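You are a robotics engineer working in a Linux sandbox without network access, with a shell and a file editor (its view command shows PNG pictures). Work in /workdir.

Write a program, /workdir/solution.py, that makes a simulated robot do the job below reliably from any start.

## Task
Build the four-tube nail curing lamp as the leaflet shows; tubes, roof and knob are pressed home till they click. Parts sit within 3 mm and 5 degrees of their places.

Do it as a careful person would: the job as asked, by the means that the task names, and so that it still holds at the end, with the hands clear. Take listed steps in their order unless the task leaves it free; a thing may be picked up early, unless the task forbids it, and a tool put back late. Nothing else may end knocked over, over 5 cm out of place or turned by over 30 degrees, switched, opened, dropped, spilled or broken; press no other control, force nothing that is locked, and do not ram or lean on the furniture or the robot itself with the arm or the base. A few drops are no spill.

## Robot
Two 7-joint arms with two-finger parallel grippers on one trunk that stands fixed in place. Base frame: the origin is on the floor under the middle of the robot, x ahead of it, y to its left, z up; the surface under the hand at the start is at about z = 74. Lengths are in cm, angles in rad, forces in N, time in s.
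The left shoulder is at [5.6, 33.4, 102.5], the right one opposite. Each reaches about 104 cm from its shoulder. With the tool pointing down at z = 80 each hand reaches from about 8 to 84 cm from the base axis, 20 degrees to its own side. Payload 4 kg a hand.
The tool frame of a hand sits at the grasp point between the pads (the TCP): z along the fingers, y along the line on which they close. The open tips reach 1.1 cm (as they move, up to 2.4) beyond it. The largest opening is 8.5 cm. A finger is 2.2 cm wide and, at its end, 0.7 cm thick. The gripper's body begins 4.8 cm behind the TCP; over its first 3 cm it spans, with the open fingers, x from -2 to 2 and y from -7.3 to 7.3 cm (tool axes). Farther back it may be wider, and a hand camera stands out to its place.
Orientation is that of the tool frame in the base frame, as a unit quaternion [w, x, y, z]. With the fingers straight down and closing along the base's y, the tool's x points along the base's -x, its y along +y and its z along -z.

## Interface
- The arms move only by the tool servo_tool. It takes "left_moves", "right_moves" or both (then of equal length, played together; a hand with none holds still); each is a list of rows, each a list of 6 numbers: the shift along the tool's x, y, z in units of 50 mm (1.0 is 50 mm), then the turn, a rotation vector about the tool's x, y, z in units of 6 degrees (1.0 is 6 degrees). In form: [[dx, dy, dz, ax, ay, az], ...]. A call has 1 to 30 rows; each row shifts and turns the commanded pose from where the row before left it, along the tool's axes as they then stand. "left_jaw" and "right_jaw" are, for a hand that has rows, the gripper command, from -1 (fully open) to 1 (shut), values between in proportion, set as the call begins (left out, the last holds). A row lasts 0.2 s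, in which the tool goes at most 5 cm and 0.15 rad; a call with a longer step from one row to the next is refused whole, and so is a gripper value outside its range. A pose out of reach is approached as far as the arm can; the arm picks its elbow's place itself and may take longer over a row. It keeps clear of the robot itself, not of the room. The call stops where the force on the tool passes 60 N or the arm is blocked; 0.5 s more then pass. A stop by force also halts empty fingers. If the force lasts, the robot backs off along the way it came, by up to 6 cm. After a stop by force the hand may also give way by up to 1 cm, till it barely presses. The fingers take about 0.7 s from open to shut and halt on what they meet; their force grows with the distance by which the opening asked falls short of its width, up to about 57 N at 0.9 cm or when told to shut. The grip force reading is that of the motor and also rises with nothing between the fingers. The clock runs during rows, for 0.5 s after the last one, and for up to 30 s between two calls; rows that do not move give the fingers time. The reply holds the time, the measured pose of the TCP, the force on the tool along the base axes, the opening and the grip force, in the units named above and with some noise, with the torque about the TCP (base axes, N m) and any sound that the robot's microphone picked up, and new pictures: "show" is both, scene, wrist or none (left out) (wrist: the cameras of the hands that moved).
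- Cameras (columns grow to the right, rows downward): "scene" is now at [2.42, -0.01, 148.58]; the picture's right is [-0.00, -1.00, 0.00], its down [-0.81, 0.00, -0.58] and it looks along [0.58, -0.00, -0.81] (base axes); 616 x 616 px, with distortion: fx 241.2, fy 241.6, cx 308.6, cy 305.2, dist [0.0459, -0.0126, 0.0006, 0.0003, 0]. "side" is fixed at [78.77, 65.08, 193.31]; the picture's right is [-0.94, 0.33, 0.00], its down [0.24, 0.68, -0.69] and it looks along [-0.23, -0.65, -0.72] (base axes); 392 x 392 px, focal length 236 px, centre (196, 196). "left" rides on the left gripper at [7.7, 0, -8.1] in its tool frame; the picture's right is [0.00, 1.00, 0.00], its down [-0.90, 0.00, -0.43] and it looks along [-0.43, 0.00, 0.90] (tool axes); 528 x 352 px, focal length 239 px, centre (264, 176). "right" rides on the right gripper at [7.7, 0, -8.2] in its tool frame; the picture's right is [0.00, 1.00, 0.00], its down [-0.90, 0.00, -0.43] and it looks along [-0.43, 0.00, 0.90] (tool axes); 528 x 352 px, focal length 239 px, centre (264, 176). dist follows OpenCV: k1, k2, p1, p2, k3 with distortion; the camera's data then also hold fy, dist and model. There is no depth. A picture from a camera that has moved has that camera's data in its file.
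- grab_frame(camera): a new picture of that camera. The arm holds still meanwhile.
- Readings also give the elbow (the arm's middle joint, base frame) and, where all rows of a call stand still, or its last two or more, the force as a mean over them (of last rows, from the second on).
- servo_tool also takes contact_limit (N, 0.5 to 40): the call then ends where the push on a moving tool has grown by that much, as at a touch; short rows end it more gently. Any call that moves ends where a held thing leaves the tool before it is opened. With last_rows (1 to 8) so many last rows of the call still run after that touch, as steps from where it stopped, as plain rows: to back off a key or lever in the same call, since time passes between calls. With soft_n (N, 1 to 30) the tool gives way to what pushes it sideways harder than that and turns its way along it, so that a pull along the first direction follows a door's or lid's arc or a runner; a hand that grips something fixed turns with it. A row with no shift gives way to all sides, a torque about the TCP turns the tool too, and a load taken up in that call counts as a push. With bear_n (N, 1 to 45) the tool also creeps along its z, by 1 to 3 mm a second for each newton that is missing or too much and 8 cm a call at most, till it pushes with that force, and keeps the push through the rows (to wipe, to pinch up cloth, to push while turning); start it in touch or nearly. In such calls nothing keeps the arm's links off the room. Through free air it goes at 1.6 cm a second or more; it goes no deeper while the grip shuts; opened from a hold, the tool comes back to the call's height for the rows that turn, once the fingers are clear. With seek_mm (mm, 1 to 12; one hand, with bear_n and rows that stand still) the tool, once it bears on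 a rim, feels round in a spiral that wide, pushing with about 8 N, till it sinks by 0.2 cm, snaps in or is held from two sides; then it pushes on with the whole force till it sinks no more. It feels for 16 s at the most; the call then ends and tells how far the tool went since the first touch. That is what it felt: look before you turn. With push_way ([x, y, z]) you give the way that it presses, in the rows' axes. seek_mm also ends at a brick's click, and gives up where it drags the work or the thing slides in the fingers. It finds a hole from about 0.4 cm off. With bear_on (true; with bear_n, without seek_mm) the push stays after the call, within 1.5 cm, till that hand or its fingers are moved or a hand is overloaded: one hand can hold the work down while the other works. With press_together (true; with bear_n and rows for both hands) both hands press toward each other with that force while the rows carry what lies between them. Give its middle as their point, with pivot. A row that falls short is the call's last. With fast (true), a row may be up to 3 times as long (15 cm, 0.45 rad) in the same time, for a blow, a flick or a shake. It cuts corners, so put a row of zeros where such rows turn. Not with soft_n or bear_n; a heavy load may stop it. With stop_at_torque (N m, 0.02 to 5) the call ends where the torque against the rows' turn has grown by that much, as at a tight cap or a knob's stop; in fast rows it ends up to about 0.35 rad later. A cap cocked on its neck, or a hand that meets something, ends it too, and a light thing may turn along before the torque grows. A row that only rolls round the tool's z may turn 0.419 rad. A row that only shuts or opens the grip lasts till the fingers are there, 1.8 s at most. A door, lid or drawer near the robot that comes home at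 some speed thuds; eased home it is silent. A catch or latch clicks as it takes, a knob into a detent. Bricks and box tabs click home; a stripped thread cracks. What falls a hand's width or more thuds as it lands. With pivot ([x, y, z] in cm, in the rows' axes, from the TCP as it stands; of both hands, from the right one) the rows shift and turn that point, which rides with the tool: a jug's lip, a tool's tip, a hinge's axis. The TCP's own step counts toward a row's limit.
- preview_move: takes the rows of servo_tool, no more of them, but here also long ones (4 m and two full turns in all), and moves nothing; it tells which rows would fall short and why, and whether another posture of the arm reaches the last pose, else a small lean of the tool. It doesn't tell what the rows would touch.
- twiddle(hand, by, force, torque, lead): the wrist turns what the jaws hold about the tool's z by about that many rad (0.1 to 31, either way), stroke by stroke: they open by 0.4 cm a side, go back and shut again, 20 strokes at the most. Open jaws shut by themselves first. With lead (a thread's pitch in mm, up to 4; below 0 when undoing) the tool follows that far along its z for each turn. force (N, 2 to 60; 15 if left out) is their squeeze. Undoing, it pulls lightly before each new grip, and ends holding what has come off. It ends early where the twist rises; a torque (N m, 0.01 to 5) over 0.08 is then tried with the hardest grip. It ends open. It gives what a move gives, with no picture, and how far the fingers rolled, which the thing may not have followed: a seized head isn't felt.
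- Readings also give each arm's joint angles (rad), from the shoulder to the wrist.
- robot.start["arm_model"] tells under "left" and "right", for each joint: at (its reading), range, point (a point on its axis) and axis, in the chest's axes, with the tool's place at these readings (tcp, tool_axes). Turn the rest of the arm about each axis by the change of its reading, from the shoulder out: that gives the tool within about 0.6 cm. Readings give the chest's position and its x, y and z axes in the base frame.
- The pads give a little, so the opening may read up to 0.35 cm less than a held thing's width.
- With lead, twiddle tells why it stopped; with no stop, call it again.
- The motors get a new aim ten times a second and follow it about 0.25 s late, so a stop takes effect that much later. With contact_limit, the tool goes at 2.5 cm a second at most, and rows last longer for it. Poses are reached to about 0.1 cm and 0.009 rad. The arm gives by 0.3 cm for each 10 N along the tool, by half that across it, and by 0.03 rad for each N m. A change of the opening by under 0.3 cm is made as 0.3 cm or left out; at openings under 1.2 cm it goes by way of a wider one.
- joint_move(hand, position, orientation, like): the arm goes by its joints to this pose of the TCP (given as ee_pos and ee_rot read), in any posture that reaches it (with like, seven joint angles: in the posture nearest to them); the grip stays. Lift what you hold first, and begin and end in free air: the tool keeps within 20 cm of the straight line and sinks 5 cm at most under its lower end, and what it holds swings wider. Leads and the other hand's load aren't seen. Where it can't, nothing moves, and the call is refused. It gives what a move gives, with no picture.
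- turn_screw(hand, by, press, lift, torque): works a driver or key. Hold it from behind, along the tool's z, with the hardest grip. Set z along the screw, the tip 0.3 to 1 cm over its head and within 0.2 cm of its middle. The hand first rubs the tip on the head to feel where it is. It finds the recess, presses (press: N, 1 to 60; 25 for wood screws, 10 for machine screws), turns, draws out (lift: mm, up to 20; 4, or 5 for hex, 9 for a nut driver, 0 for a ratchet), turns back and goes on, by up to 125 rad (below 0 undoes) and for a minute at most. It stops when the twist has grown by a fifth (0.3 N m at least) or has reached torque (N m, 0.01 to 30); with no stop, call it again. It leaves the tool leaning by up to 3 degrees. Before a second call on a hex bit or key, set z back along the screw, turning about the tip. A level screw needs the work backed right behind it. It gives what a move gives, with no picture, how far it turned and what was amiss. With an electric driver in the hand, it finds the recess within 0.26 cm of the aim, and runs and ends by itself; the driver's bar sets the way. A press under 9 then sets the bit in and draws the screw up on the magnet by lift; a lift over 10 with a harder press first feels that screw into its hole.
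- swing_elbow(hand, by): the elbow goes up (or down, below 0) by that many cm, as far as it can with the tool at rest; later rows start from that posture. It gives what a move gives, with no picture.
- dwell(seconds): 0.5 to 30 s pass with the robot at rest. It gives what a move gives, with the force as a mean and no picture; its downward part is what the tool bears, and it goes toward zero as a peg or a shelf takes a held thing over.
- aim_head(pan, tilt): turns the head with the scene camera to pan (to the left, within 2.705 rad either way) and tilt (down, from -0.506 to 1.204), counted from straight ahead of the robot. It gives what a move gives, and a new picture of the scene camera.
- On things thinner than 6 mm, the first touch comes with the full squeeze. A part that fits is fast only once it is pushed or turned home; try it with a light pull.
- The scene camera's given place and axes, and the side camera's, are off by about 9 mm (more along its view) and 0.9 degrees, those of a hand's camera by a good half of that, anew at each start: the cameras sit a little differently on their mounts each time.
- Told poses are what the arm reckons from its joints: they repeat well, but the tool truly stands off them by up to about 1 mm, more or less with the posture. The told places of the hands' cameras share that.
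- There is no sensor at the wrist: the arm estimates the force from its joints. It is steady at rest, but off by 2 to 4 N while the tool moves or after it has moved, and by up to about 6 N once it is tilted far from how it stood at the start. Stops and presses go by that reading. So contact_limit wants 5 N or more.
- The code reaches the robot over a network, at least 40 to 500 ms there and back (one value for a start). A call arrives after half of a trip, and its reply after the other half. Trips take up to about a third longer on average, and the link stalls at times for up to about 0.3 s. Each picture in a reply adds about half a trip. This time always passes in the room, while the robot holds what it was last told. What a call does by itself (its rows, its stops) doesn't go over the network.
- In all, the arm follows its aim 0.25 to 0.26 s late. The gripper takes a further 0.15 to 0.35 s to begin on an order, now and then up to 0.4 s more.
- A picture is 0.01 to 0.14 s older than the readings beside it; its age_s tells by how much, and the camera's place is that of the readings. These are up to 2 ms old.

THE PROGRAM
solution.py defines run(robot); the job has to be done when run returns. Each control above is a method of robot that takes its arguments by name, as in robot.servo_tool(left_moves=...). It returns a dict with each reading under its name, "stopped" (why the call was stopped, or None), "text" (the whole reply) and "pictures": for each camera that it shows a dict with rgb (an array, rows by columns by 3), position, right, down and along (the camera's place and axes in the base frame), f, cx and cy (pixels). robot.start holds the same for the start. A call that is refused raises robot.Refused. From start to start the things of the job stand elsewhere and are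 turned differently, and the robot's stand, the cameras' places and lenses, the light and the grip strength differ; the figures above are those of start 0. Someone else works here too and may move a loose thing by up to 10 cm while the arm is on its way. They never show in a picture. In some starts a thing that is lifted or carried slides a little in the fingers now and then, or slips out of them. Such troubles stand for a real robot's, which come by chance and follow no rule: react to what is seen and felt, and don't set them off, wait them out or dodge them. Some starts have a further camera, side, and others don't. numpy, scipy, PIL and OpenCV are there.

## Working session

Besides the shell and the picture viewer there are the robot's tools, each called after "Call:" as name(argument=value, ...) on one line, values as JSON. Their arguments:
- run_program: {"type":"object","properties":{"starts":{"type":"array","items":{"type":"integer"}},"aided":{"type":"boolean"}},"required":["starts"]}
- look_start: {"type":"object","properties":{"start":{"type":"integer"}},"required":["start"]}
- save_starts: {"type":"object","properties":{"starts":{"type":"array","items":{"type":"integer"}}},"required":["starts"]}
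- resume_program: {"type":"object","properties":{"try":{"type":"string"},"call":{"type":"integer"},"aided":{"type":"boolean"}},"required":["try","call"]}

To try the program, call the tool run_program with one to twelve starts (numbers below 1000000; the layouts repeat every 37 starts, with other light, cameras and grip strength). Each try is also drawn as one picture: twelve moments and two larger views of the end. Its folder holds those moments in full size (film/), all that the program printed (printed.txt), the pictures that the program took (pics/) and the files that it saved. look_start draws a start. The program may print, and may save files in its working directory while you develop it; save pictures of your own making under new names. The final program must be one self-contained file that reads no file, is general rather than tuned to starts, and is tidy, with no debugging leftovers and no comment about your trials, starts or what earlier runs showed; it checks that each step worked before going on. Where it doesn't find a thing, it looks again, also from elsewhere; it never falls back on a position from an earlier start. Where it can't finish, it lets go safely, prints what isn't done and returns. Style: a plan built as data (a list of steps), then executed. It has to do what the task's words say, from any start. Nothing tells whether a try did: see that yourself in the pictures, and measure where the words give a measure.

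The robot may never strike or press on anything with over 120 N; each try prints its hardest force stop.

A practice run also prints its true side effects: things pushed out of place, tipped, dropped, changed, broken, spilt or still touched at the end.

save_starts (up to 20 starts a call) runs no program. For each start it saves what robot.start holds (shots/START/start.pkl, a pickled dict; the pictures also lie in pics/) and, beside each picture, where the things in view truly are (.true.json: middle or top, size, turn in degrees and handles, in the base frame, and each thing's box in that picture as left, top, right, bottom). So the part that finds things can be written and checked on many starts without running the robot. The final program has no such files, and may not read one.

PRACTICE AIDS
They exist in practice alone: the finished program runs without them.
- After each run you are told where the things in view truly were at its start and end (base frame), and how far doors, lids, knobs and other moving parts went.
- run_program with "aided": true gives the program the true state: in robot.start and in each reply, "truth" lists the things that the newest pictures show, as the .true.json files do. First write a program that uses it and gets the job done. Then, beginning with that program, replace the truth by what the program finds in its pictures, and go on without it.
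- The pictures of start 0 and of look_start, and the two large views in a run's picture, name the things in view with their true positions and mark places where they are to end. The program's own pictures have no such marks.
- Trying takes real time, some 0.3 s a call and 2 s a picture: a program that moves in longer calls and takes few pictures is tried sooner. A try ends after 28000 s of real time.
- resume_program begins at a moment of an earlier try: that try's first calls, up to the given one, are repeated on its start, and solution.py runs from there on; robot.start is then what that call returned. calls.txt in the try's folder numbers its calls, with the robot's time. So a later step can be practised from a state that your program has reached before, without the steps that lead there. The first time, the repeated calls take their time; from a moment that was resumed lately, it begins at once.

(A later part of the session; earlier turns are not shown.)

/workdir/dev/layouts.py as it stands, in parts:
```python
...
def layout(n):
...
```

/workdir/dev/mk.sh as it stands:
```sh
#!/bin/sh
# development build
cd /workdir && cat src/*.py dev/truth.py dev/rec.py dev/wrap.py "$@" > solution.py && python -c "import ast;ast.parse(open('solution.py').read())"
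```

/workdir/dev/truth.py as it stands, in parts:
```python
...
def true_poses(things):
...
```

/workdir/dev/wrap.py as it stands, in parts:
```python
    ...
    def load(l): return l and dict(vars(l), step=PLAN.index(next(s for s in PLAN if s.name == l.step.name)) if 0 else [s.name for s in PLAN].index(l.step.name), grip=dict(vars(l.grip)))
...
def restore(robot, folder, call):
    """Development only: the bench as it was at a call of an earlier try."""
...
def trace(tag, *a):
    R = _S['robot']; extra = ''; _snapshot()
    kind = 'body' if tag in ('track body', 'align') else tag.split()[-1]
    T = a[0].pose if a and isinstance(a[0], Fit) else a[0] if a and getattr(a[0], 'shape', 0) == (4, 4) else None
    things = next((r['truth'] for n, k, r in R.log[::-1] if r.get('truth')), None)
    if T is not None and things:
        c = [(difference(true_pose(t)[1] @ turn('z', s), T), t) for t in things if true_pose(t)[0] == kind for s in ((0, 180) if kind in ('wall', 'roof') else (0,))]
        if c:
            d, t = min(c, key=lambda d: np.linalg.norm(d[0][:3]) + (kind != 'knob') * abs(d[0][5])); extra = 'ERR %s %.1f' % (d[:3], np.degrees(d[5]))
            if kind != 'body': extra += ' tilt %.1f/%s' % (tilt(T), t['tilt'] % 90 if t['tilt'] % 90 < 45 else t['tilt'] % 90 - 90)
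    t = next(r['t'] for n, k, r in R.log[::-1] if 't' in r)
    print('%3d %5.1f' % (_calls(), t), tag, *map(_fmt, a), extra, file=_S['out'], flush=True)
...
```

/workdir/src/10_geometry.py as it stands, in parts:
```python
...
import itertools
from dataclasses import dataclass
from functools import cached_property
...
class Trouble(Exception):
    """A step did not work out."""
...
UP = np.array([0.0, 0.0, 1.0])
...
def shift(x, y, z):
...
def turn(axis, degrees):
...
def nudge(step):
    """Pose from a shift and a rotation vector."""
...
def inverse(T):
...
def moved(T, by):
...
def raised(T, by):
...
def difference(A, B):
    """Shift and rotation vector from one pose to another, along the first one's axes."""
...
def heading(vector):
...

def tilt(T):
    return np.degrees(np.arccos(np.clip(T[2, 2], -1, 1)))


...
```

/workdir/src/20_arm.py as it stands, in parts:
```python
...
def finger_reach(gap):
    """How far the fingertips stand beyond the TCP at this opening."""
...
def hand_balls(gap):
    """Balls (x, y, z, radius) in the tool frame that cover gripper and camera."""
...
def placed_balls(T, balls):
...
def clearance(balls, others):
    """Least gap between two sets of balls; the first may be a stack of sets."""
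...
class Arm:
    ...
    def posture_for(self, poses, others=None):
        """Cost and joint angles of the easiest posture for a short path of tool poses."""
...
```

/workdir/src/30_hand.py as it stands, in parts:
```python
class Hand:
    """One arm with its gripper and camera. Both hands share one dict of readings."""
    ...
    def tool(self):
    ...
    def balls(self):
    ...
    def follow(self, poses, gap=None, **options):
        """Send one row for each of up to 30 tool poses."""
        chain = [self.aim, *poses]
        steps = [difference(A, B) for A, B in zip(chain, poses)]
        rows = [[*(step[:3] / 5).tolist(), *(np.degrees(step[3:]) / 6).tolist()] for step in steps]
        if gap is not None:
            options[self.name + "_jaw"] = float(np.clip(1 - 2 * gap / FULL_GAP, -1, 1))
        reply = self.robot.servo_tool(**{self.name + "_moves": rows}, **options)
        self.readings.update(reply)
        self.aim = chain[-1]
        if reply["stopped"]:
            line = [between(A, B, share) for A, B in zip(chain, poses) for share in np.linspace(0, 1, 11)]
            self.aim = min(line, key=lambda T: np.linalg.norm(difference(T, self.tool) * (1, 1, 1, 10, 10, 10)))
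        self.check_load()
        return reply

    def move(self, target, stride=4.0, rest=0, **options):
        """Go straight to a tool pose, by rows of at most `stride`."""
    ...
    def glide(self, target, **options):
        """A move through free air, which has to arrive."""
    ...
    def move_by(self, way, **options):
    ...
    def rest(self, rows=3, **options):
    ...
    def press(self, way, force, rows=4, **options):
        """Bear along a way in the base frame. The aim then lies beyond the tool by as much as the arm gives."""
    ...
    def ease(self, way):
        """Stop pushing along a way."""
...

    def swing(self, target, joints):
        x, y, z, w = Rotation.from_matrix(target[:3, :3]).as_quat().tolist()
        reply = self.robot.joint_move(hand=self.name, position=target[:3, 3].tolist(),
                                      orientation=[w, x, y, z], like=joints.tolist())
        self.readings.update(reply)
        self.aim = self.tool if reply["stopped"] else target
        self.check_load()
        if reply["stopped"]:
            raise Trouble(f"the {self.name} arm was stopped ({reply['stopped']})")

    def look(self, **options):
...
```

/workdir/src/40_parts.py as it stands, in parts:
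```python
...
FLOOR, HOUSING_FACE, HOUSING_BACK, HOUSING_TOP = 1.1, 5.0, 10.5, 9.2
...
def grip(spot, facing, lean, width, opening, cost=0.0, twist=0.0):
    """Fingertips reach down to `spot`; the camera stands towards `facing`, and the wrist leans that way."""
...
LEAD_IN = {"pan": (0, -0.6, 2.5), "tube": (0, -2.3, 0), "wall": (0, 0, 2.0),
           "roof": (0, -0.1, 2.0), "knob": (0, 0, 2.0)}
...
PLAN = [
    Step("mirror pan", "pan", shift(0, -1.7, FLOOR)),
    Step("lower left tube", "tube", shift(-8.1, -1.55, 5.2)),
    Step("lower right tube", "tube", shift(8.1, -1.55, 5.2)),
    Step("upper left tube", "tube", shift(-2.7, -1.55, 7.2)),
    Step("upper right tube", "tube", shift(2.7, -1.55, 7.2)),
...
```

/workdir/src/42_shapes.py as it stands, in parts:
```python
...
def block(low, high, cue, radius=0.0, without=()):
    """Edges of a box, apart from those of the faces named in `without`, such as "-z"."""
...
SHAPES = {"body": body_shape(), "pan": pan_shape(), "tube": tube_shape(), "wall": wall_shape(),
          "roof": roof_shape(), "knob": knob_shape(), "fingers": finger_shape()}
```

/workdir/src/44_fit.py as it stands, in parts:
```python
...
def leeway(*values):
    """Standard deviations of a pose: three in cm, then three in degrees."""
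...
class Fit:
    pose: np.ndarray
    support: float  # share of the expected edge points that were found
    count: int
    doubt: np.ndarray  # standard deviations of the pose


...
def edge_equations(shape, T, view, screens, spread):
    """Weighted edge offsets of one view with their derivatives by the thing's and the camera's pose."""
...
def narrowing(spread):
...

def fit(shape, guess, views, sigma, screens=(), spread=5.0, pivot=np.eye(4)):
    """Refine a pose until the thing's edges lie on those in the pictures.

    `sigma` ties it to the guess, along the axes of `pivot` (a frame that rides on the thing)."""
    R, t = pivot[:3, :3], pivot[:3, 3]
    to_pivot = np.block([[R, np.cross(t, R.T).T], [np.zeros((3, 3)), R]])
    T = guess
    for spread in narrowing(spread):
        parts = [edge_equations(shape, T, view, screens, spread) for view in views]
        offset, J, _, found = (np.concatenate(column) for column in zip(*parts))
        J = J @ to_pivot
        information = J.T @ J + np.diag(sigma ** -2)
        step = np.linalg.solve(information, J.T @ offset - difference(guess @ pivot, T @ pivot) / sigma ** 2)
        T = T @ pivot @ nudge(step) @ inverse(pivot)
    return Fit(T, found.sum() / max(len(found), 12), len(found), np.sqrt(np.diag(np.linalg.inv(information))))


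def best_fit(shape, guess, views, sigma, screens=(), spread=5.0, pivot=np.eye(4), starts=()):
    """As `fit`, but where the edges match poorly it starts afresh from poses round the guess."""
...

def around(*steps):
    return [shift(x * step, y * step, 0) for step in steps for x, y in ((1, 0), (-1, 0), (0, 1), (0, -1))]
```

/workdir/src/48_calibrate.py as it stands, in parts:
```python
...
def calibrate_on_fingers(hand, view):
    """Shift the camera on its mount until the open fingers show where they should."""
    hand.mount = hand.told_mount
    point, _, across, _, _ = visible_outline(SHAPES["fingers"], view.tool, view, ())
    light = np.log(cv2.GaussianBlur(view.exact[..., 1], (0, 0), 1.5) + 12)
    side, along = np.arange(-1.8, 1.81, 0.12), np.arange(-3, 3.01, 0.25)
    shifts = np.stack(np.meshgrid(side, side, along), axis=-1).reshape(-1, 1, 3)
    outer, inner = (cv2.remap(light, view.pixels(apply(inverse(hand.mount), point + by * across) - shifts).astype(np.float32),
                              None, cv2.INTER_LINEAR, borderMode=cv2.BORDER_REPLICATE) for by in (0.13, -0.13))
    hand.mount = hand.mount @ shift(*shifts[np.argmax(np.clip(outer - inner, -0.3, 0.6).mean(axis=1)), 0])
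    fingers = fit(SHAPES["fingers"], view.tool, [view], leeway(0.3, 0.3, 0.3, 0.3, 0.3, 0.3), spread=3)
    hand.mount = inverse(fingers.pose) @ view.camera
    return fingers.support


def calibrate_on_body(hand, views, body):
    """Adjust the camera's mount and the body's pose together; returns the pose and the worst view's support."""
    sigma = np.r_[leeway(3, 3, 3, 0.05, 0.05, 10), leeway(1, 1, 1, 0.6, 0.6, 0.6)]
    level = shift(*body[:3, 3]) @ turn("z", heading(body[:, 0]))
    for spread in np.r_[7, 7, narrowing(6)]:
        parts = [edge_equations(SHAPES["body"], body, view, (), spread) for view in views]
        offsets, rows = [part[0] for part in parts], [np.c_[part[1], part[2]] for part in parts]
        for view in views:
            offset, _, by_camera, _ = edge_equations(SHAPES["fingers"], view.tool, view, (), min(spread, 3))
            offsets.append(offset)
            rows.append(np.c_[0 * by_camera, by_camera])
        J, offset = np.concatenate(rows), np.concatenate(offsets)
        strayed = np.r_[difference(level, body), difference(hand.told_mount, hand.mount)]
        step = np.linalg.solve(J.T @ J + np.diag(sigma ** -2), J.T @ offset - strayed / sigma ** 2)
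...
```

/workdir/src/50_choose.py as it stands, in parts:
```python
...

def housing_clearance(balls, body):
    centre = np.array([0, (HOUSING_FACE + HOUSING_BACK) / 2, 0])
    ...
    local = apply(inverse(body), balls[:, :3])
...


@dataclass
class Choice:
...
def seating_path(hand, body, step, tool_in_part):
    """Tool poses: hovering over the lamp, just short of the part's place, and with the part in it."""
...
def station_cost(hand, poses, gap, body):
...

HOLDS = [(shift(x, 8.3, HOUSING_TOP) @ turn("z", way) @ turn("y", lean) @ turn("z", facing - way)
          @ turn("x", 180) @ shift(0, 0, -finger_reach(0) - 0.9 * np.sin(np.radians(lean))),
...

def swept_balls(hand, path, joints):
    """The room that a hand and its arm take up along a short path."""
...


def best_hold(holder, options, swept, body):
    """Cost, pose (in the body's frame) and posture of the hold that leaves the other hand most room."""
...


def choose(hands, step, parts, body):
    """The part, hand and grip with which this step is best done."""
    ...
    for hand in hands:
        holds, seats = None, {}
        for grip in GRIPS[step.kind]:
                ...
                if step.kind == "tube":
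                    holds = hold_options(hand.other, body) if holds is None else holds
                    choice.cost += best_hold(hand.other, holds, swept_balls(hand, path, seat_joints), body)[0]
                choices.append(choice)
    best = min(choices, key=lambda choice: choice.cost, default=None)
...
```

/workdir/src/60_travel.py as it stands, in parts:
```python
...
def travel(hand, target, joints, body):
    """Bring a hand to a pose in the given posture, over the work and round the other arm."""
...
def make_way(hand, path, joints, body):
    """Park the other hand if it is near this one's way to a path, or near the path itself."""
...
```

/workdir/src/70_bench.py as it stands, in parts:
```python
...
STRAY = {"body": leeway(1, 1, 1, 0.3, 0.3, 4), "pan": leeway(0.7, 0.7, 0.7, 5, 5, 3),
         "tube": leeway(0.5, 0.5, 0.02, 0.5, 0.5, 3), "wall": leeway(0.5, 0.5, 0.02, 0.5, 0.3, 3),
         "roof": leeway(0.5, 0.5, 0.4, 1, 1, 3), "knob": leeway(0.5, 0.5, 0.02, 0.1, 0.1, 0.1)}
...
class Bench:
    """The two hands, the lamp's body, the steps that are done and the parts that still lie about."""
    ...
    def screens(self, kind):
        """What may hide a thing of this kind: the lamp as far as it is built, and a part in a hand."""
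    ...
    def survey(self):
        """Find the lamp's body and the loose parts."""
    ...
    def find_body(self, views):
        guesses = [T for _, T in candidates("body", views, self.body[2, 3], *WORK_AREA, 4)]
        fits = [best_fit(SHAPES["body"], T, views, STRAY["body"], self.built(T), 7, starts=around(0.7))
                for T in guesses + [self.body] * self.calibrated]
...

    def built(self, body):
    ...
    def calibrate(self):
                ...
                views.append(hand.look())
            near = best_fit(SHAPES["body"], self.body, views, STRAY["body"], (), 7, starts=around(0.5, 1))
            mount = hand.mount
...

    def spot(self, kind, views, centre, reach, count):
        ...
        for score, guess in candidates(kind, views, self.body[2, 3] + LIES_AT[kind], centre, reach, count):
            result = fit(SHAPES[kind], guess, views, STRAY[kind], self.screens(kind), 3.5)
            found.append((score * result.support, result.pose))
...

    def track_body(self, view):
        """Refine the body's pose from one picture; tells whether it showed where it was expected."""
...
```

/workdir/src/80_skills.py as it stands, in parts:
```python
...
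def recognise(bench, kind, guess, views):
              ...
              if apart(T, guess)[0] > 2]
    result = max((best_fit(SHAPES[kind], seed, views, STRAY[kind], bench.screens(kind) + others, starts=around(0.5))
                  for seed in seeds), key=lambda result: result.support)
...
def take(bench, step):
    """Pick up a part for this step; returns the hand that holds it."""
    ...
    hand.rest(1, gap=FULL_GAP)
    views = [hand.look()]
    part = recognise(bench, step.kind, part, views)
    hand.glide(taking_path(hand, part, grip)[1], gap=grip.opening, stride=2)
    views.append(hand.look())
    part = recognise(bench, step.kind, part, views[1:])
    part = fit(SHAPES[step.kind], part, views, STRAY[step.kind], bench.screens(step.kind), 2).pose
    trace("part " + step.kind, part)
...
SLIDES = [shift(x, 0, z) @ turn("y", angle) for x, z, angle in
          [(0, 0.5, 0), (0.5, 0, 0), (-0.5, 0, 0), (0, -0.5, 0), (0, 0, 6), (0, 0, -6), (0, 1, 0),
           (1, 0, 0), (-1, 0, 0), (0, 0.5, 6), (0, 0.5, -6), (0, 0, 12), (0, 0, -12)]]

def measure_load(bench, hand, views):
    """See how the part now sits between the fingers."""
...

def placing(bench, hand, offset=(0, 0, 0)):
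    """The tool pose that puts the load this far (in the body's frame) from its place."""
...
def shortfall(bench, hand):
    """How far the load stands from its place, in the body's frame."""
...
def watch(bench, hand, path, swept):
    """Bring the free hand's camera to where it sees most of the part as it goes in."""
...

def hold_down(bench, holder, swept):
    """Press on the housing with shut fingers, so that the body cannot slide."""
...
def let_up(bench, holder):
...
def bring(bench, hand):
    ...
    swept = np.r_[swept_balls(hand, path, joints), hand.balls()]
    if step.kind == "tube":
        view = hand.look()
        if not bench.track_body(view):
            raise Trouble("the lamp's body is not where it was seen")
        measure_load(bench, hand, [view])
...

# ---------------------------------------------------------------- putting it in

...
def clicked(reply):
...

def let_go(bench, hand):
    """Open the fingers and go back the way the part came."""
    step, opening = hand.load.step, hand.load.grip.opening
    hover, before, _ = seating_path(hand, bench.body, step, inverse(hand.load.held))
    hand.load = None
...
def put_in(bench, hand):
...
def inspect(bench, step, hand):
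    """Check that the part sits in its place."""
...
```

```bash
cd /workdir && python - <<'EOF'
import re
def sub(f,a,b,cnt=1):
    s=open(f).read(); assert a in s,(f,a); open(f,'w').write(s.replace(a,b,cnt))
def cut(f,a,b,new):
    s=open(f).read(); i=s.index(a); j=s.index(b,i) if b else len(s); open(f,'w').write(s[:i]+new+s[j:])

cut('src/30_hand.py','    def swing(self','        self.readings.update(reply)\n        self.aim = self.tool if','''    def swing(self, target, joints, halvings=3):
        """Go by the joints to a pose; where the robot finds no way in one go, in shorter legs."""
        x, y, z, w = Rotation.from_matrix(target[:3, :3]).as_quat().tolist()
        try:
            reply = self.robot.joint_move(hand=self.name, position=target[:3, 3].tolist(),
                                          orientation=[w, x, y, z], like=joints.tolist())
        except self.robot.Refused as refusal:
            if not halvings:
                raise Trouble(f"the {self.name} arm finds no way there") from refusal
            middle = (self.joints + joints) / 2
            self.swing(self.arm.forward(middle)[2], middle, halvings - 1)
            return self.swing(target, joints, halvings - 1)
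''')

cut('src/50_choose.py','def housing_clearance','@dataclass','')
cut('src/50_choose.py','HOLDS = [','def swept_balls','''def bracing_path(body, x, forward, sideways):
    """Tool poses that bring the flank of the shut fingers to the back edge of the housing's top."""
    edge = body @ shift(x, HOUSING_BACK - 0.3, HOUSING_TOP - 0.3) @ turn("z", 90)
    T = edge @ turn("y", -forward) @ turn("x", 180 + sideways) @ shift(1.48, 0, 1.6 - finger_reach(0))
    behind = moved(T, 1.5 * body[:3, 1])
    return [raised(behind, 5), behind, T]


def brace_options(hand, body, step):
    """Ways for a hand to back the housing up behind this step's socket."""
    options = []
    for aside, forward, sideways in itertools.product((0, -1.5, 1.5, -3, 3), (10, 20, 30), range(-45, 46, 15)):
        path = bracing_path(body, step.seat[0, 3] + aside, forward, sideways)
        cost, _ = station_cost(hand, [path[0], path[2]], 0, body)
        cost += 0.3 * aside ** 2 + ((forward - 12) / 15) ** 2 + (sideways / 50) ** 2
        if np.isfinite(cost):
            options.append((cost, path, np.concatenate([placed_balls(T, hand_balls(0)) for T in path])))
    return options


''')
cut('src/50_choose.py','def best_hold','def choose','''def best_brace(helper, options, swept):
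    """Cost, path and posture of the brace that leaves the other hand most room."""
    best = np.inf, None, None
    if options:
        gaps = clearance(np.array([option[2] for option in options]), swept)
        costs = np.array([option[0] for option in options]) + 0.8 * np.maximum(3 - gaps, 0) ** 2
        costs[gaps < 0.5] = np.inf
        for index in np.argsort(costs)[:12]:
            path = options[index][1]
            cost, joints = helper.arm.posture_for(path, swept)
            if cost + costs[index] < best[0]:
                best = cost + costs[index], path, joints
    return best


''')
sub('src/50_choose.py','holds, seats = None, {}','braces, seats = None, {}')
cut('src/50_choose.py','                    holds = hold_options','                choices.append','''                    braces = brace_options(hand.other, body, step) if braces is None else braces
                    choice.cost += best_brace(hand.other, braces, swept_balls(hand, path, seat_joints))[0]
''')
EOF
cat > dev/plan_all.py <<'EOF'
exec(open('/workdir/dev/lib.py').read())
class Rb: pass
kinds=sys.argv[1].split(',')
for n in (map(int,sys.argv[2:]) if sys.argv[2:] else range(37)):
    rb=Rb(); rb.start=pickle.load(open(f'shots/{n}/start.pkl','rb')); rd=dict(rb.start)
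    L,R=Hand(rb,'left',rd),Hand(rb,'right',rd); L.other,R.other=R,L
    W=true_poses([t for v in layout(n).values() for t in v]); body=W['body'][0]
    out=[]; t0=time.time()
    for st in PLAN:
        if st.kind not in kinds: continue
        if not W.get(st.kind): out.append('?'); continue
        try: ch=choose([L,R],st,W[st.kind],body)
        except Trouble: out.append(st.kind[0]+':NONE'); continue
        W[st.kind]=[T for T in W[st.kind] if T is not ch.part]
        lean=np.degrees(np.arcsin(ch.grip.tool[2,0])); s='%s:%s%.0f%s=%.1f'%(st.kind[0],ch.hand.name[0],-lean,'/%d'%ch.grip.twist if ch.grip.twist else '',ch.cost)
        if st.kind=='tube':
            path=seating_path(ch.hand,body,st,ch.grip.tool); q=ch.hand.arm.posture_for(path)[1]
            c,p,q=best_brace(ch.hand.other,brace_options(ch.hand.other,body,st),swept_balls(ch.hand,path,q)); T=inverse(body)@p[2]
            s+='[%.1f x%.0f f%.0f s%.0f]'%(c,T[0,3]-st.seat[0,3],np.degrees(np.arcsin(T[2,0])),np.degrees(np.arcsin(T[0,2])))
        out.append(s)
    print(n,'%.0f %.0f %.0f'%(body[0,3],body[1,3],heading(body[:,0])),' '.join(out),'%.0fs'%(time.time()-t0),flush=True)
EOF
python dev/plan_all.py tube
```

```text
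0 47 0 93 t:l25=-0.7[0.1 x-0 f10 s15] t:l25=-0.6[0.1 x-0 f10 s15] t:l25=-0.3[0.2 x-0 f10 s15] t:l25=-0.2[0.2 x-0 f10 s15] 3s
1 60 7 -90 t:l20=-0.6[0.8 x0 f10 s-30] t:l20=-0.8[0.4 x0 f10 s-30] t:l20=-0.7[0.4 x0 f10 s-30] t:l20=-0.5[0.4 x0 f10 s-30] 1s
2 50 2 -90 t:l25=-0.8[0.1 x0 f10 s-15] t:l25=-0.7[0.2 x0 f10 s-15] t:l20=-0.5[0.4 x0 f10 s-30] t:l20=-0.4[0.4 x0 f10 s-30] 3s
3 65 2 -90 t:l25=-0.4[0.7 x0 f20 s-30] t:l20=-0.7[0.4 x0 f10 s-30] t:l20=-0.1[0.8 x1 f10 s-45] t:l20=-0.4[0.4 x0 f10 s-30] 2s
4 55 -13 -90 t:l25=-0.4[0.2 x0 f10 s-15] t:l20=-0.3[0.4 x0 f10 s-30] t:l20=-0.1[0.4 x0 f10 s-30] t:l20=0.1[0.4 x0 f10 s-30] 4s
5 55 -8 -90 t:l25=-0.6[0.2 x0 f10 s-15] t:l20=-0.4[0.4 x0 f10 s-30] t:l20=-0.2[0.4 x0 f10 s-30] t:l20=-0.1[0.4 x0 f10 s-30] 3s
6 60 2 -90 t:l20=-0.8[0.4 x0 f10 s-30] t:l20=-0.7[0.4 x0 f10 s-30] t:l20=-0.5[0.4 x0 f10 s-30] t:l20=-0.4[0.4 x0 f10 s-30] 2s
7 51 -12 89 t:r20=0.8[0.4 x0 f10 s-30] t:l20=-0.2[0.4 x-0 f10 s30] t:l15=0.8[0.8 x-1 f10 s45] t:l20=0.5[0.5 x-0 f10 s30] 2s
8 60 -8 -90 t:l20=-0.5[0.4 x0 f10 s-30] t:l20=-0.4[0.4 x0 f10 s-30] t:l20=-0.2[0.4 x0 f10 s-30] t:l20=-0.1[0.4 x0 f10 s-30] 2s
9 50 -3 -90 t:l25=-0.7[0.1 x0 f10 s-15] t:l25=-0.6[0.2 x0 f10 s-15] t:l20=-0.4[0.4 x0 f10 s-30] t:l20=-0.2[0.4 x0 f10 s-30] 3s
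10 60 -8 -90 t:l20=-0.5[0.4 x0 f10 s-30] t:l20=-0.4[0.4 x0 f10 s-30] t:l20=-0.2[0.4 x0 f10 s-30] t:l20=-0.1[0.4 x0 f10 s-30] 3s
11 55 7 -90 t:l20=-0.9[0.4 x0 f10 s-30] t:l20=-0.8[0.4 x0 f10 s-30] t:l20=-0.7[0.4 x0 f10 s-30] t:l20=-0.5[0.4 x0 f10 s-30] 2s
12 65 -8 -90 t:l20=-0.5[0.4 x0 f10 s-30] t:l20=-0.2[0.4 x0 f10 s-30] t:l20=-0.2[0.4 x0 f10 s-30] t:l20=-0.1[0.4 x0 f10 s-30] 2s
13 60 -8 -90 t:l20=-0.5[0.4 x0 f10 s-30] t:l20=-0.4[0.4 x0 f10 s-30] t:l20=-0.2[0.4 x0 f10 s-30] t:l20=-0.1[0.4 x0 f10 s-30] 2s
14 49 -8 -174 t:l25=-0.4[0.1 x-0 f10 s15] t:l20=-0.1[0.4 x-0 f10 s30] t:l25=0.0[0.2 x-0 f10 s15] t:l20=0.1[0.4 x-0 f10 s30] 4s
15 50 -3 -90 t:l25=-0.7[0.1 x0 f10 s-15] t:l25=-0.5[0.2 x0 f10 s-15] t:l20=-0.3[0.4 x0 f10 s-30] t:l20=-0.2[0.4 x0 f10 s-30] 3s
16 50 7 -90 t:l25=-1.0[0.1 x0 f10 s-15] t:l25=-0.8[0.1 x0 f10 s-15] t:l20=-0.7[0.4 x0 f10 s-30] t:l20=-0.5[0.4 x0 f10 s-30] 2s
17 50 -3 -90 t:l25=-0.7[0.1 x0 f10 s-15] t:l25=-0.6[0.2 x0 f10 s-15] t:l20=-0.4[0.4 x0 f10 s-30] t:l20=-0.2[0.4 x0 f10 s-30] 4s
18 60 7 -90 t:l20=-0.6[0.7 x0 f10 s-30] t:l20=-0.8[0.4 x0 f10 s-30] t:l20=-0.7[0.4 x0 f10 s-30] t:l20=-0.5[0.4 x0 f10 s-30] 2s
19 56 6 176 t:l25=-0.8[0.1 x0 f10 s-15] t:l25=-0.6[0.1 x-0 f10 s15] t:l25=-0.4[0.3 x0 f10 s-15] t:l25=-0.3[0.2 x-0 f10 s15] 2s
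20 48 -2 85 t:l20=-0.4[0.6 x-0 f10 s15] t:l25=-0.4[0.2 x-0 f10 s15] t:l25=0.0[0.2 x-0 f10 s15] t:l25=-0.1[0.2 x-0 f10 s15] 4s
21 55 2 -90 t:l20=-0.8[0.4 x0 f10 s-30] t:l25=-0.7[0.2 x0 f10 s-15] t:l20=-0.5[0.4 x0 f10 s-30] t:l20=-0.4[0.4 x0 f10 s-30] 3s
22 50 -8 -90 t:l25=-0.6[0.1 x0 f10 s-15] t:l25=-0.4[0.2 x0 f10 s-15] t:l20=-0.2[0.4 x0 f10 s-30] t:l20=-0.1[0.4 x0 f10 s-30] 4s
23 65 -8 -90 t:l20=-0.5[0.4 x0 f10 s-30] t:l20=-0.2[0.4 x0 f10 s-30] t:l20=-0.2[0.4 x0 f10 s-30] t:l20=-0.1[0.4 x0 f10 s-30] 3s
24 65 -8 -90 t:l20=-0.5[0.4 x0 f10 s-30] t:l20=-0.2[0.4 x0 f10 s-30] t:l20=-0.2[0.4 x0 f10 s-30] t:l20=-0.1[0.4 x0 f10 s-30] 3s
25 57 -13 92 t:r20=0.8[0.4 x0 f10 s-30] t:l20=0.1[0.5 x-0 f10 s30] t:r20=1.0[0.4 x0 f10 s-30] t:l10=1.3[1.1 x-1 f10 s45] 2s
26 50 -3 -90 t:l25=-0.7[0.1 x0 f10 s-15] t:l25=-0.6[0.2 x0 f10 s-15] t:l20=-0.4[0.4 x0 f10 s-30] t:l20=-0.2[0.4 x0 f10 s-30] 4s
27 55 -1 177 t:l25=-0.7[0.1 x0 f10 s-15] t:l25=-0.5[0.1 x-0 f10 s15] t:l25=-0.3[0.2 x-0 f10 s15] t:l25=-0.1[0.2 x-0 f10 s15] 3s
28 56 -1 -179 t:l25=-0.6[0.1 x0 f10 s-15] t:l25=-0.5[0.1 x-0 f10 s15] t:l25=-0.3[0.2 x0 f10 s-15] t:l25=-0.1[0.2 x-0 f10 s15] 3s
29 60 -3 -90 t:l20=-0.7[0.4 x0 f10 s-30] t:l20=-0.5[0.4 x0 f10 s-30] t:l20=-0.4[0.4 x0 f10 s-30] t:l20=-0.2[0.4 x0 f10 s-30] 3s
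30 50 -13 -90 t:l25=-0.4[0.2 x0 f10 s-15] t:l20=-0.2[0.4 x0 f10 s-30] t:l20=-0.1[0.4 x0 f10 s-30] t:l20=0.1[0.4 x0 f10 s-30] 4s
31 49 -10 86 t:l15=0.7[0.8 x-0 f10 s30] t:l25=-0.3[0.2 x-0 f10 s15] t:l20=0.4[0.5 x-0 f10 s30] t:l20=0.3[0.6 x-0 f10 s30] 3s
32 60 -8 -90 t:l20=-0.5[0.4 x0 f10 s-30] t:l20=-0.4[0.4 x0 f10 s-30] t:l20=-0.2[0.4 x0 f10 s-30] t:l20=-0.1[0.4 x0 f10 s-30] 3s
33 65 -8 -90 t:l20=-0.5[0.4 x0 f10 s-30] t:l20=-0.2[0.4 x0 f10 s-30] t:l20=-0.2[0.4 x0 f10 s-30] t:l20=-0.1[0.4 x0 f10 s-30] 3s
34 55 2 -90 t:l20=-0.8[0.4 x0 f10 s-30] t:l25=-0.7[0.2 x0 f10 s-15] t:l20=-0.5[0.4 x0 f10 s-30] t:l20=-0.3[0.4 x0 f10 s-30] 3s
35 65 -8 -90 t:l20=-0.5[0.4 x0 f10 s-30] t:l20=-0.2[0.4 x0 f10 s-30] t:l20=-0.2[0.4 x0 f10 s-30] t:l20=-0.1[0.4 x0 f10 s-30] 3s
36 56 -4 177 t:l25=-0.5[0.1 x0 f10 s-15] t:l25=-0.4[0.1 x-0 f10 s15] t:l25=-0.1[0.2 x-0 f10 s15] t:l25=0.0[0.2 x-0 f10 s15] 3s
```

```bash
cd /workdir && cat > dev/ed.py <<'EOF'
def sub(f,a,b,cnt=1):
    f='/workdir/src/'+f if '/' not in f else f
    s=open(f).read(); assert a in s,(f,a); open(f,'w').write(s.replace(a,b,cnt))
def cut(f,a,b,new):
    f='/workdir/src/'+f if '/' not in f else f
    s=open(f).read(); i=s.index(a); j=s.index(b,i) if b else len(s); open(f,'w').write(s[:i]+new+s[j:])
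EOF
python - <<'EOF'
exec(open('/workdir/dev/ed.py').read())
sub('50_choose.py','(10, 20, 30), range(-45','(10, 20), range(-45')
cut('44_fit.py','def fit(shape','def around','''@dataclass
class Target:
    """A thing to be fitted. `sigma` ties it to the guess, along the axes of `pivot` (a frame that rides on it)."""
    kind: str
    guess: np.ndarray
    sigma: np.ndarray
    screens: list = ()
    pivot: np.ndarray = field(default_factory=pose)


def carried_over(pivot):
    """The matrix that turns a small motion of a frame into one of the thing on which it rides."""
    R, t = pivot[:3, :3], pivot[:3, 3]
    return np.block([[R, np.cross(t, R.T).T], [np.zeros((3, 3)), R]])


def fit_together(targets, views, spread, adrift=None):
    """Refine poses until the things' edges lie on those in the pictures. The view `adrift` may shift a little."""
    guesses = [target.guess @ target.pivot for target in targets] + [(adrift or views[0]).camera]
    sigma = np.concatenate([target.sigma for target in targets] + [leeway(0.12, 0.12, 0.12, 0.2, 0.2, 0.2)])
    frames = guesses
    for spread in narrowing(spread):
        normal = np.diag(sigma ** -2)
        pull = -normal @ np.concatenate([difference(A, B) for A, B in zip(guesses, frames)])
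        found = [[] for _ in targets]
        for (index, target), view in itertools.product(enumerate(targets), views):
            offset, by_thing, by_camera, hits = edge_equations(
                SHAPES[target.kind], frames[index] @ inverse(target.pivot), view, target.screens, spread)
            J = np.zeros((len(offset), len(sigma)))
            J[:, 6 * index:6 * index + 6] = by_thing @ carried_over(target.pivot)
            J[:, -6:] = by_camera * (view is adrift)
            normal, pull = normal + J.T @ J, pull + J.T @ offset
            found[index].extend(hits)
        frames = [T @ nudge(step) for T, step in zip(frames, np.linalg.solve(normal, pull).reshape(-1, 6))]
        if adrift:
            adrift.tool = frames[-1] @ inverse(adrift.hand.mount)
    return [Fit(T @ inverse(target.pivot), sum(hits) / max(len(hits), 12), len(hits))
            for T, target, hits in zip(frames, targets, found)]


def fit(target, views, spread=5.0, starts=()):
    """Fit one thing; where its edges match poorly, start afresh from poses round the guess."""
    best, = fit_together([target], views, spread)
    for start in starts:
        if best.support > 0.82:
            break
        guess = target.guess @ target.pivot @ start @ inverse(target.pivot)
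        other, = fit_together([replace(target, guess=guess)], views, spread)
        if other.support > best.support + 0.04:
            best = other
    return best


''')
sub('44_fit.py',"    doubt: np.ndarray  # standard deviations of the pose\n","")
sub('10_geometry.py','from dataclasses import dataclass','from dataclasses import dataclass, field, replace')
sub('48_calibrate.py','fit(SHAPES["fingers"], view.tool, [view], leeway(0.3, 0.3, 0.3, 0.3, 0.3, 0.3), spread=3)','fit(Target("fingers", view.tool, leeway(0.3, 0.3, 0.3, 0.3, 0.3, 0.3)), [view], 3)')
sub('70_bench.py','best_fit(SHAPES["body"], T, views, STRAY["body"], self.built(T), 7, starts=around(0.7))','fit(Target("body", T, STRAY["body"], self.built(T)), views, 7, around(0.7))')
sub('70_bench.py','best_fit(SHAPES["body"], self.body, views, STRAY["body"], (), 7, starts=around(0.5, 1))','fit(Target("body", self.body, STRAY["body"]), views, 7, around(0.5, 1))')
sub('70_bench.py','fit(SHAPES[kind], guess, views, STRAY[kind], self.screens(kind), 3.5)','fit(Target(kind, guess, STRAY[kind], self.screens(kind)), views, 3.5)')
cut('70_bench.py','    def track_body',None,'''    def track_body(self, views):
        """Follow the body where it has shifted a little."""
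        result = fit(Target("body", self.body, leeway(0.3, 0.3, 0.06, 0.05, 0.05, 1), self.screens("body")),
                     views, starts=around(0.5, 1))
        trace("track body", result)
        if result.support < 0.55:
            raise Trouble("the lamp's body is not where it was seen")
        self.body = levelled(result.pose)

    def relate(self, part, views):
        """Fit a part and the body against each other; the first view says where the two are in the room."""
        target = Target("body", self.body, leeway(0.05, 0.05, 0.04, 0.03, 0.03, 0.12), self.screens("body"))
        body, result = fit_together([target, part], views, 2.2, adrift=views[1] if len(views) > 1 else None)
        trace("  relate body", body)
        trace("  relate " + part.kind, result, difference(part.guess, result.pose))
        if body.support < 0.5:
            raise Trouble("the lamp's body is not where it was seen")
        self.body = levelled(body.pose)
        return result
''')
sub('10_geometry.py','def tilt(T):','''def levelled(T):
    return shift(*T[:3, 3]) @ turn("z", heading(T[:, 0]))


def tilt(T):''')
sub('48_calibrate.py','shift(*body[:3, 3]) @ turn("z", heading(body[:, 0]))','levelled(body)')

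f='80_skills.py'
sub(f,'''max((best_fit(SHAPES[kind], seed, views, STRAY[kind], bench.screens(kind) + others, starts=around(0.5))''','''max((fit(Target(kind, seed, STRAY[kind], bench.screens(kind) + others), views, starts=around(0.5))''')
sub(f,'fit(SHAPES[step.kind], part, views, STRAY[step.kind], bench.screens(step.kind), 2).pose','fit(Target(step.kind, part, STRAY[step.kind], bench.screens(step.kind)), views, 2).pose')
cut(f,'def measure_load','def placing','''def sight(bench, hand, track):
    """See with both cameras how the load sits between the fingers, and where it stands to the body."""
    load, kind = hand.load, hand.load.step.kind
    views = [hand.look(), hand.other.look()]
    if track:
        bench.track_body(views)
    pads = inverse(load.held) @ shift(0, 0, finger_reach(load.grip.width) - 1)
    part = Target(kind, hand.tool @ load.held, leeway(0.3, 0.02, 0.3, 0.2, 4, 0.2), bench.screens(kind), pads)
    slid = fit(part, views, starts=SLIDES)
    trace("  slid " + kind, slid, difference(part.guess @ pads, slid.pose @ pads))
    result = bench.relate(replace(part, guess=slid.pose), views)
    if result.support < 0.4:
        raise Trouble("it does not show between the fingers")
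    load.held = inverse(hand.tool) @ result.pose


''')
cut(f,'def hold_down','# ---------------------------------------------------------------- putting it in','''def brace(bench, hand, swept):
    """Put the free hand's fingers behind the housing, so that the body can neither slide nor tip."""
    helper = hand.other
    cost, path, joints = best_brace(helper, brace_options(helper, bench.body, hand.load.step), swept)
    if not np.isfinite(cost):
        raise Trouble("the other hand cannot hold the body")
    helper.rest(1, gap=0)
    travel(helper, path[0], joints, bench.body)
    helper.glide(path[1], stride=1.2, contact_limit=10)
    helper.move(path[2], stride=0.3, rest=1)
    trace("brace", helper.force @ bench.body[:3, :3], difference(path[2], helper.tool))


def unbrace(bench, helper):
    helper.move_by(1.5 * bench.body[:3, 1], stride=0.4)
    helper.move_by(6 * UP, stride=2)


def bring(bench, hand):
    """Carry the load to just short of its place, with the other hand's camera watching."""
    step = hand.load.step
    path = seating_path(hand, bench.body, step, inverse(hand.load.held))
    cost, joints = hand.arm.posture_for(path)
    if not np.isfinite(cost):
        raise Trouble("its place is out of reach")
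    make_way(hand, path, joints, bench.body)
    travel(hand, path[0], joints, bench.body)
    swept = swept_balls(hand, path, joints)
    watch(bench, hand, path, np.r_[swept, hand.balls()])
    sight(bench, hand, track=True)
    hand.glide(placing(bench, hand, LEAD_IN[step.kind]), stride=2, rest=1)
    sight(bench, hand, track=False)
    if step.kind == "tube":
        brace(bench, hand, swept_balls(hand, path[1:], hand.joints))


''')
sub(f,'''    let_go(bench, hand)
    if step.kind == "tube":
        let_up(bench, hand.other)
''','''    if step.kind == "tube":
        unbrace(bench, hand.other)
    let_go(bench, hand)
''')
cut(f,'    views = [hand.look()]\n    bench.track_body(views[0])\n    if step.kind != "tube"',None,'''    views = [hand.look()] + [hand.other.look()] * (step.kind != "tube")
    bench.track_body(views)
    seat = bench.body @ step.seat
    part = Target(step.kind, seat, leeway(0.3, 0.3, 0.15, 1, 1, 0.01 if step.kind == "knob" else 2), bench.screens(step.kind))
    result = bench.relate(replace(part, guess=fit(part, views, starts=around(0.5)).pose), views)
    trace("inspect " + step.kind, result, difference(bench.body @ step.seat, result.pose))
''')
sub('/workdir/dev/wrap.py',"kind = 'body' if tag in ('track body', 'align') else tag.split()[-1]","kind = tag.split()[-1]")
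EOF
cat > dev/e1.py <<'EOF'

def experiment(robot):
    b = restore(robot, '019_start4', 60); R, L = b.hands
    def truth():
        r = robot.grab_frame(camera='left'); P = true_poses(r['truth'])
        T = min(P['tube'], key=lambda T: np.linalg.norm(T[:3, 3] - L.tool[:3, 3]))
        t = [t for t in r['truth'] if np.allclose(t['centre'], T[:3, 3]) and 'plug' in t['name']][0]
        return P['body'][0], T, t
    bring(b, L)
    B0, T, _ = truth(); Y = B0[:3, 1]; H0 = R.tool
    def say(tag, r=None, look=False):
        more = ()
        if look:
            B, T, t = truth(); more = ('true', (inverse(B) @ T)[:3, 3] - PLAN[1].seat[:3, 3], 'body', difference(B0, B)[[0, 1, 5]] * (1, 1, 57), 'H', np.round(R.force @ B0[:3, :3]).astype(int), '%.2f' % ((R.tool - H0)[:3, 3] @ Y))
        trace(tag, shortfall(b, L), np.round(L.force @ B0[:3, :3]).astype(int), r and r['stopped'] and 'S', r and r.get('heard'), *more)
    say('before', None, True)
    for dx, dz in ((0, 0), (0, .15), (0, -.15), (0, .3), (0, -.3), (.2, 0), (-.4, 0), (0, .5), (0, -.5)):
        L.move(placing(b, L, (dx, -1.8, dz)), rest=1)
        r = L.move(placing(b, L, (dx, .1, dz)), stride=.2, contact_limit=6); say('%.2f %.2f touch' % (dx, dz), r)
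        r = L.press(Y, 11, rows=6); say('      press', r, True)
        L.move(placing(b, L, (dx, -1.8, dz)), stride=.5)
    L.move(placing(b, L, (0, -1.8, 0)))
    r = L.move(placing(b, L, (0, .1, 0)), stride=.2, contact_limit=6); say('final', r, True)
    for f in range(14, 46, 4):
        r = L.press(Y, f, rows=6); say('press %d' % f, r, True)
        if clicked(r): break
    L.ease(Y); say('eased', None, True)
    unbrace(b, R); say('unbraced', None, True)
    let_go(b, L); inspect(b, PLAN[1], L)
EOF
dev/mk.sh dev/e1.py
```

```text
(no output)
```

Call:
resume_program(try="019_start4", call=60, aided=true)

```text
start 4: the program ran to its end; ended at 127 s after 0 calls; force stops 0; side effects: ul tube0 is still touched; picture: runs/021_start4/film.png
truly, at the start (base frame, cm): tube lamp body middle [55.0, -13.0, 79.1], turned -90.0 degrees; mirror pan middle [43.8, -41.6, 76.1], turned -172.0 degrees; mirror side wall middle [66.0, 21.0, 78.6], turned -90.0 degrees; mirror side wall middle [71.0, 21.0, 78.6], turned -90.0 degrees; plug-in lamp tube middle [53.7, 27.0, 75.8], turned -90.0 degrees; plug-in lamp tube middle [53.7, 21.5, 75.8], turned -90.0 degrees; plug-in lamp tube middle [53.7, 16.0, 75.8], turned -90.0 degrees; plug-in lamp tube middle [53.7, 10.5, 75.8], turned -90.0 degrees; lamp roof middle [63.9, -42.9, 76.2], turned -85.0 degrees; timer knob middle [68.5, 7.5, 75.6], turned -90.0 degrees; lamp tube board middle [58.5, 16.5, 75.2], turned -90.0 degrees; lamp cover board middle [56.7, -43.5, 74.7], turned -85.0 degrees
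truly, at the end (base frame, cm): tube lamp body middle [55.0, -13.0, 79.1], turned -90.0 degrees; mirror pan middle [53.3, -13.0, 75.9], turned -90.0 degrees; mirror side wall middle [66.0, 21.0, 78.6], turned -90.0 degrees; mirror side wall middle [71.0, 21.0, 78.6], turned -90.0 degrees; plug-in lamp tube middle [53.8, 27.0, 84.8], turned -90.0 degrees; plug-in lamp tube middle [53.7, 21.5, 75.8], turned -90.0 degrees; plug-in lamp tube middle [53.7, 16.0, 75.8], turned -90.0 degrees; plug-in lamp tube middle [53.7, 10.5, 75.8], turned -90.0 degrees; lamp roof middle [63.9, -42.9, 76.2], turned -85.0 degrees; timer knob middle [68.5, 7.5, 75.6], turned -90.0 degrees; lamp tube board middle [58.5, 16.5, 75.2], turned -90.0 degrees; lamp cover board middle [56.7, -43.5, 74.7], turned -85.0 degrees; purple towel middle [58.4, -71.7, 76.2], its own corners [[58.4, -64.2, 74.3], [46.9, -73.8, 74.9], [68.4, -78.3, 74.3], [55.9, -64.5, 79.7]], 29% lying open
EXC File "solution.py", line 1385, in bring
    step = hand.load.step
           ^^^^^^^^^^^^^^
AttributeError: 'NoneType' object has no attribute 'step'
```

```bash
cd /workdir && python - <<'EOF'
exec(open('/workdir/dev/ed.py').read())
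sub('/workdir/dev/e1.py',"    b = restore(robot, '019_start4', 60); R, L = b.hands\n","""    b = Bench(robot); b.survey(); R, L = b.hands
    h = take(b, PLAN[0]); bring(b, h); put_in(b, h); inspect(b, PLAN[0], h); b.done.append(PLAN[0])
    take(b, PLAN[1]); trace('taken')
""")
EOF
dev/mk.sh dev/e1.py
```

```text
(no output)
```

Call:
run_program(starts=[4], aided=true)

```text
start 4: the program ran to its end; ended at 229 s after 139 calls; force stops 0; side effects: none; picture: runs/022_start4/film.png
truly, at the start (base frame, cm): tube lamp body middle [55.0, -13.0, 79.1], turned -90.0 degrees; mirror pan middle [43.8, -41.6, 76.1], turned -172.0 degrees; mirror side wall middle [66.0, 21.0, 78.6], turned -90.0 degrees; mirror side wall middle [71.0, 21.0, 78.6], turned -90.0 degrees; plug-in lamp tube middle [53.7, 27.0, 75.8], turned -90.0 degrees; plug-in lamp tube middle [53.7, 21.5, 75.8], turned -90.0 degrees; plug-in lamp tube middle [53.7, 16.0, 75.8], turned -90.0 degrees; plug-in lamp tube middle [53.7, 10.5, 75.8], turned -90.0 degrees; lamp roof middle [63.9, -42.9, 76.2], turned -85.0 degrees; timer knob middle [68.5, 7.5, 75.6], turned -90.0 degrees; lamp tube board middle [58.5, 16.5, 75.2], turned -90.0 degrees; lamp cover board middle [56.7, -43.5, 74.7], turned -85.0 degrees
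truly, at the end (base frame, cm): tube lamp body middle [55.6, -12.9, 79.1], turned -92.0 degrees; mirror pan middle [53.8, -12.8, 75.9], turned -92.0 degrees; mirror side wall middle [66.0, 21.0, 78.6], turned -90.0 degrees; mirror side wall middle [71.0, 21.0, 78.6], turned -90.0 degrees; plug-in lamp tube middle [54.3, -4.7, 79.2], turned -92.0 degrees; plug-in lamp tube middle [53.7, 21.5, 75.8], turned -90.0 degrees; plug-in lamp tube middle [53.7, 16.0, 75.8], turned -90.0 degrees; plug-in lamp tube middle [53.7, 10.5, 75.8], turned -90.0 degrees; lamp roof middle [63.9, -42.9, 76.2], turned -85.0 degrees; timer knob middle [68.5, 7.5, 75.6], turned -90.0 degrees; tube lamp leaflet middle [87.3, -11.1, 87.3], turned -94.0 degrees; lamp tube board middle [58.5, 16.5, 75.2], turned -90.0 degrees; lamp cover board middle [56.7, -43.5, 74.7], turned -85.0 degrees
```

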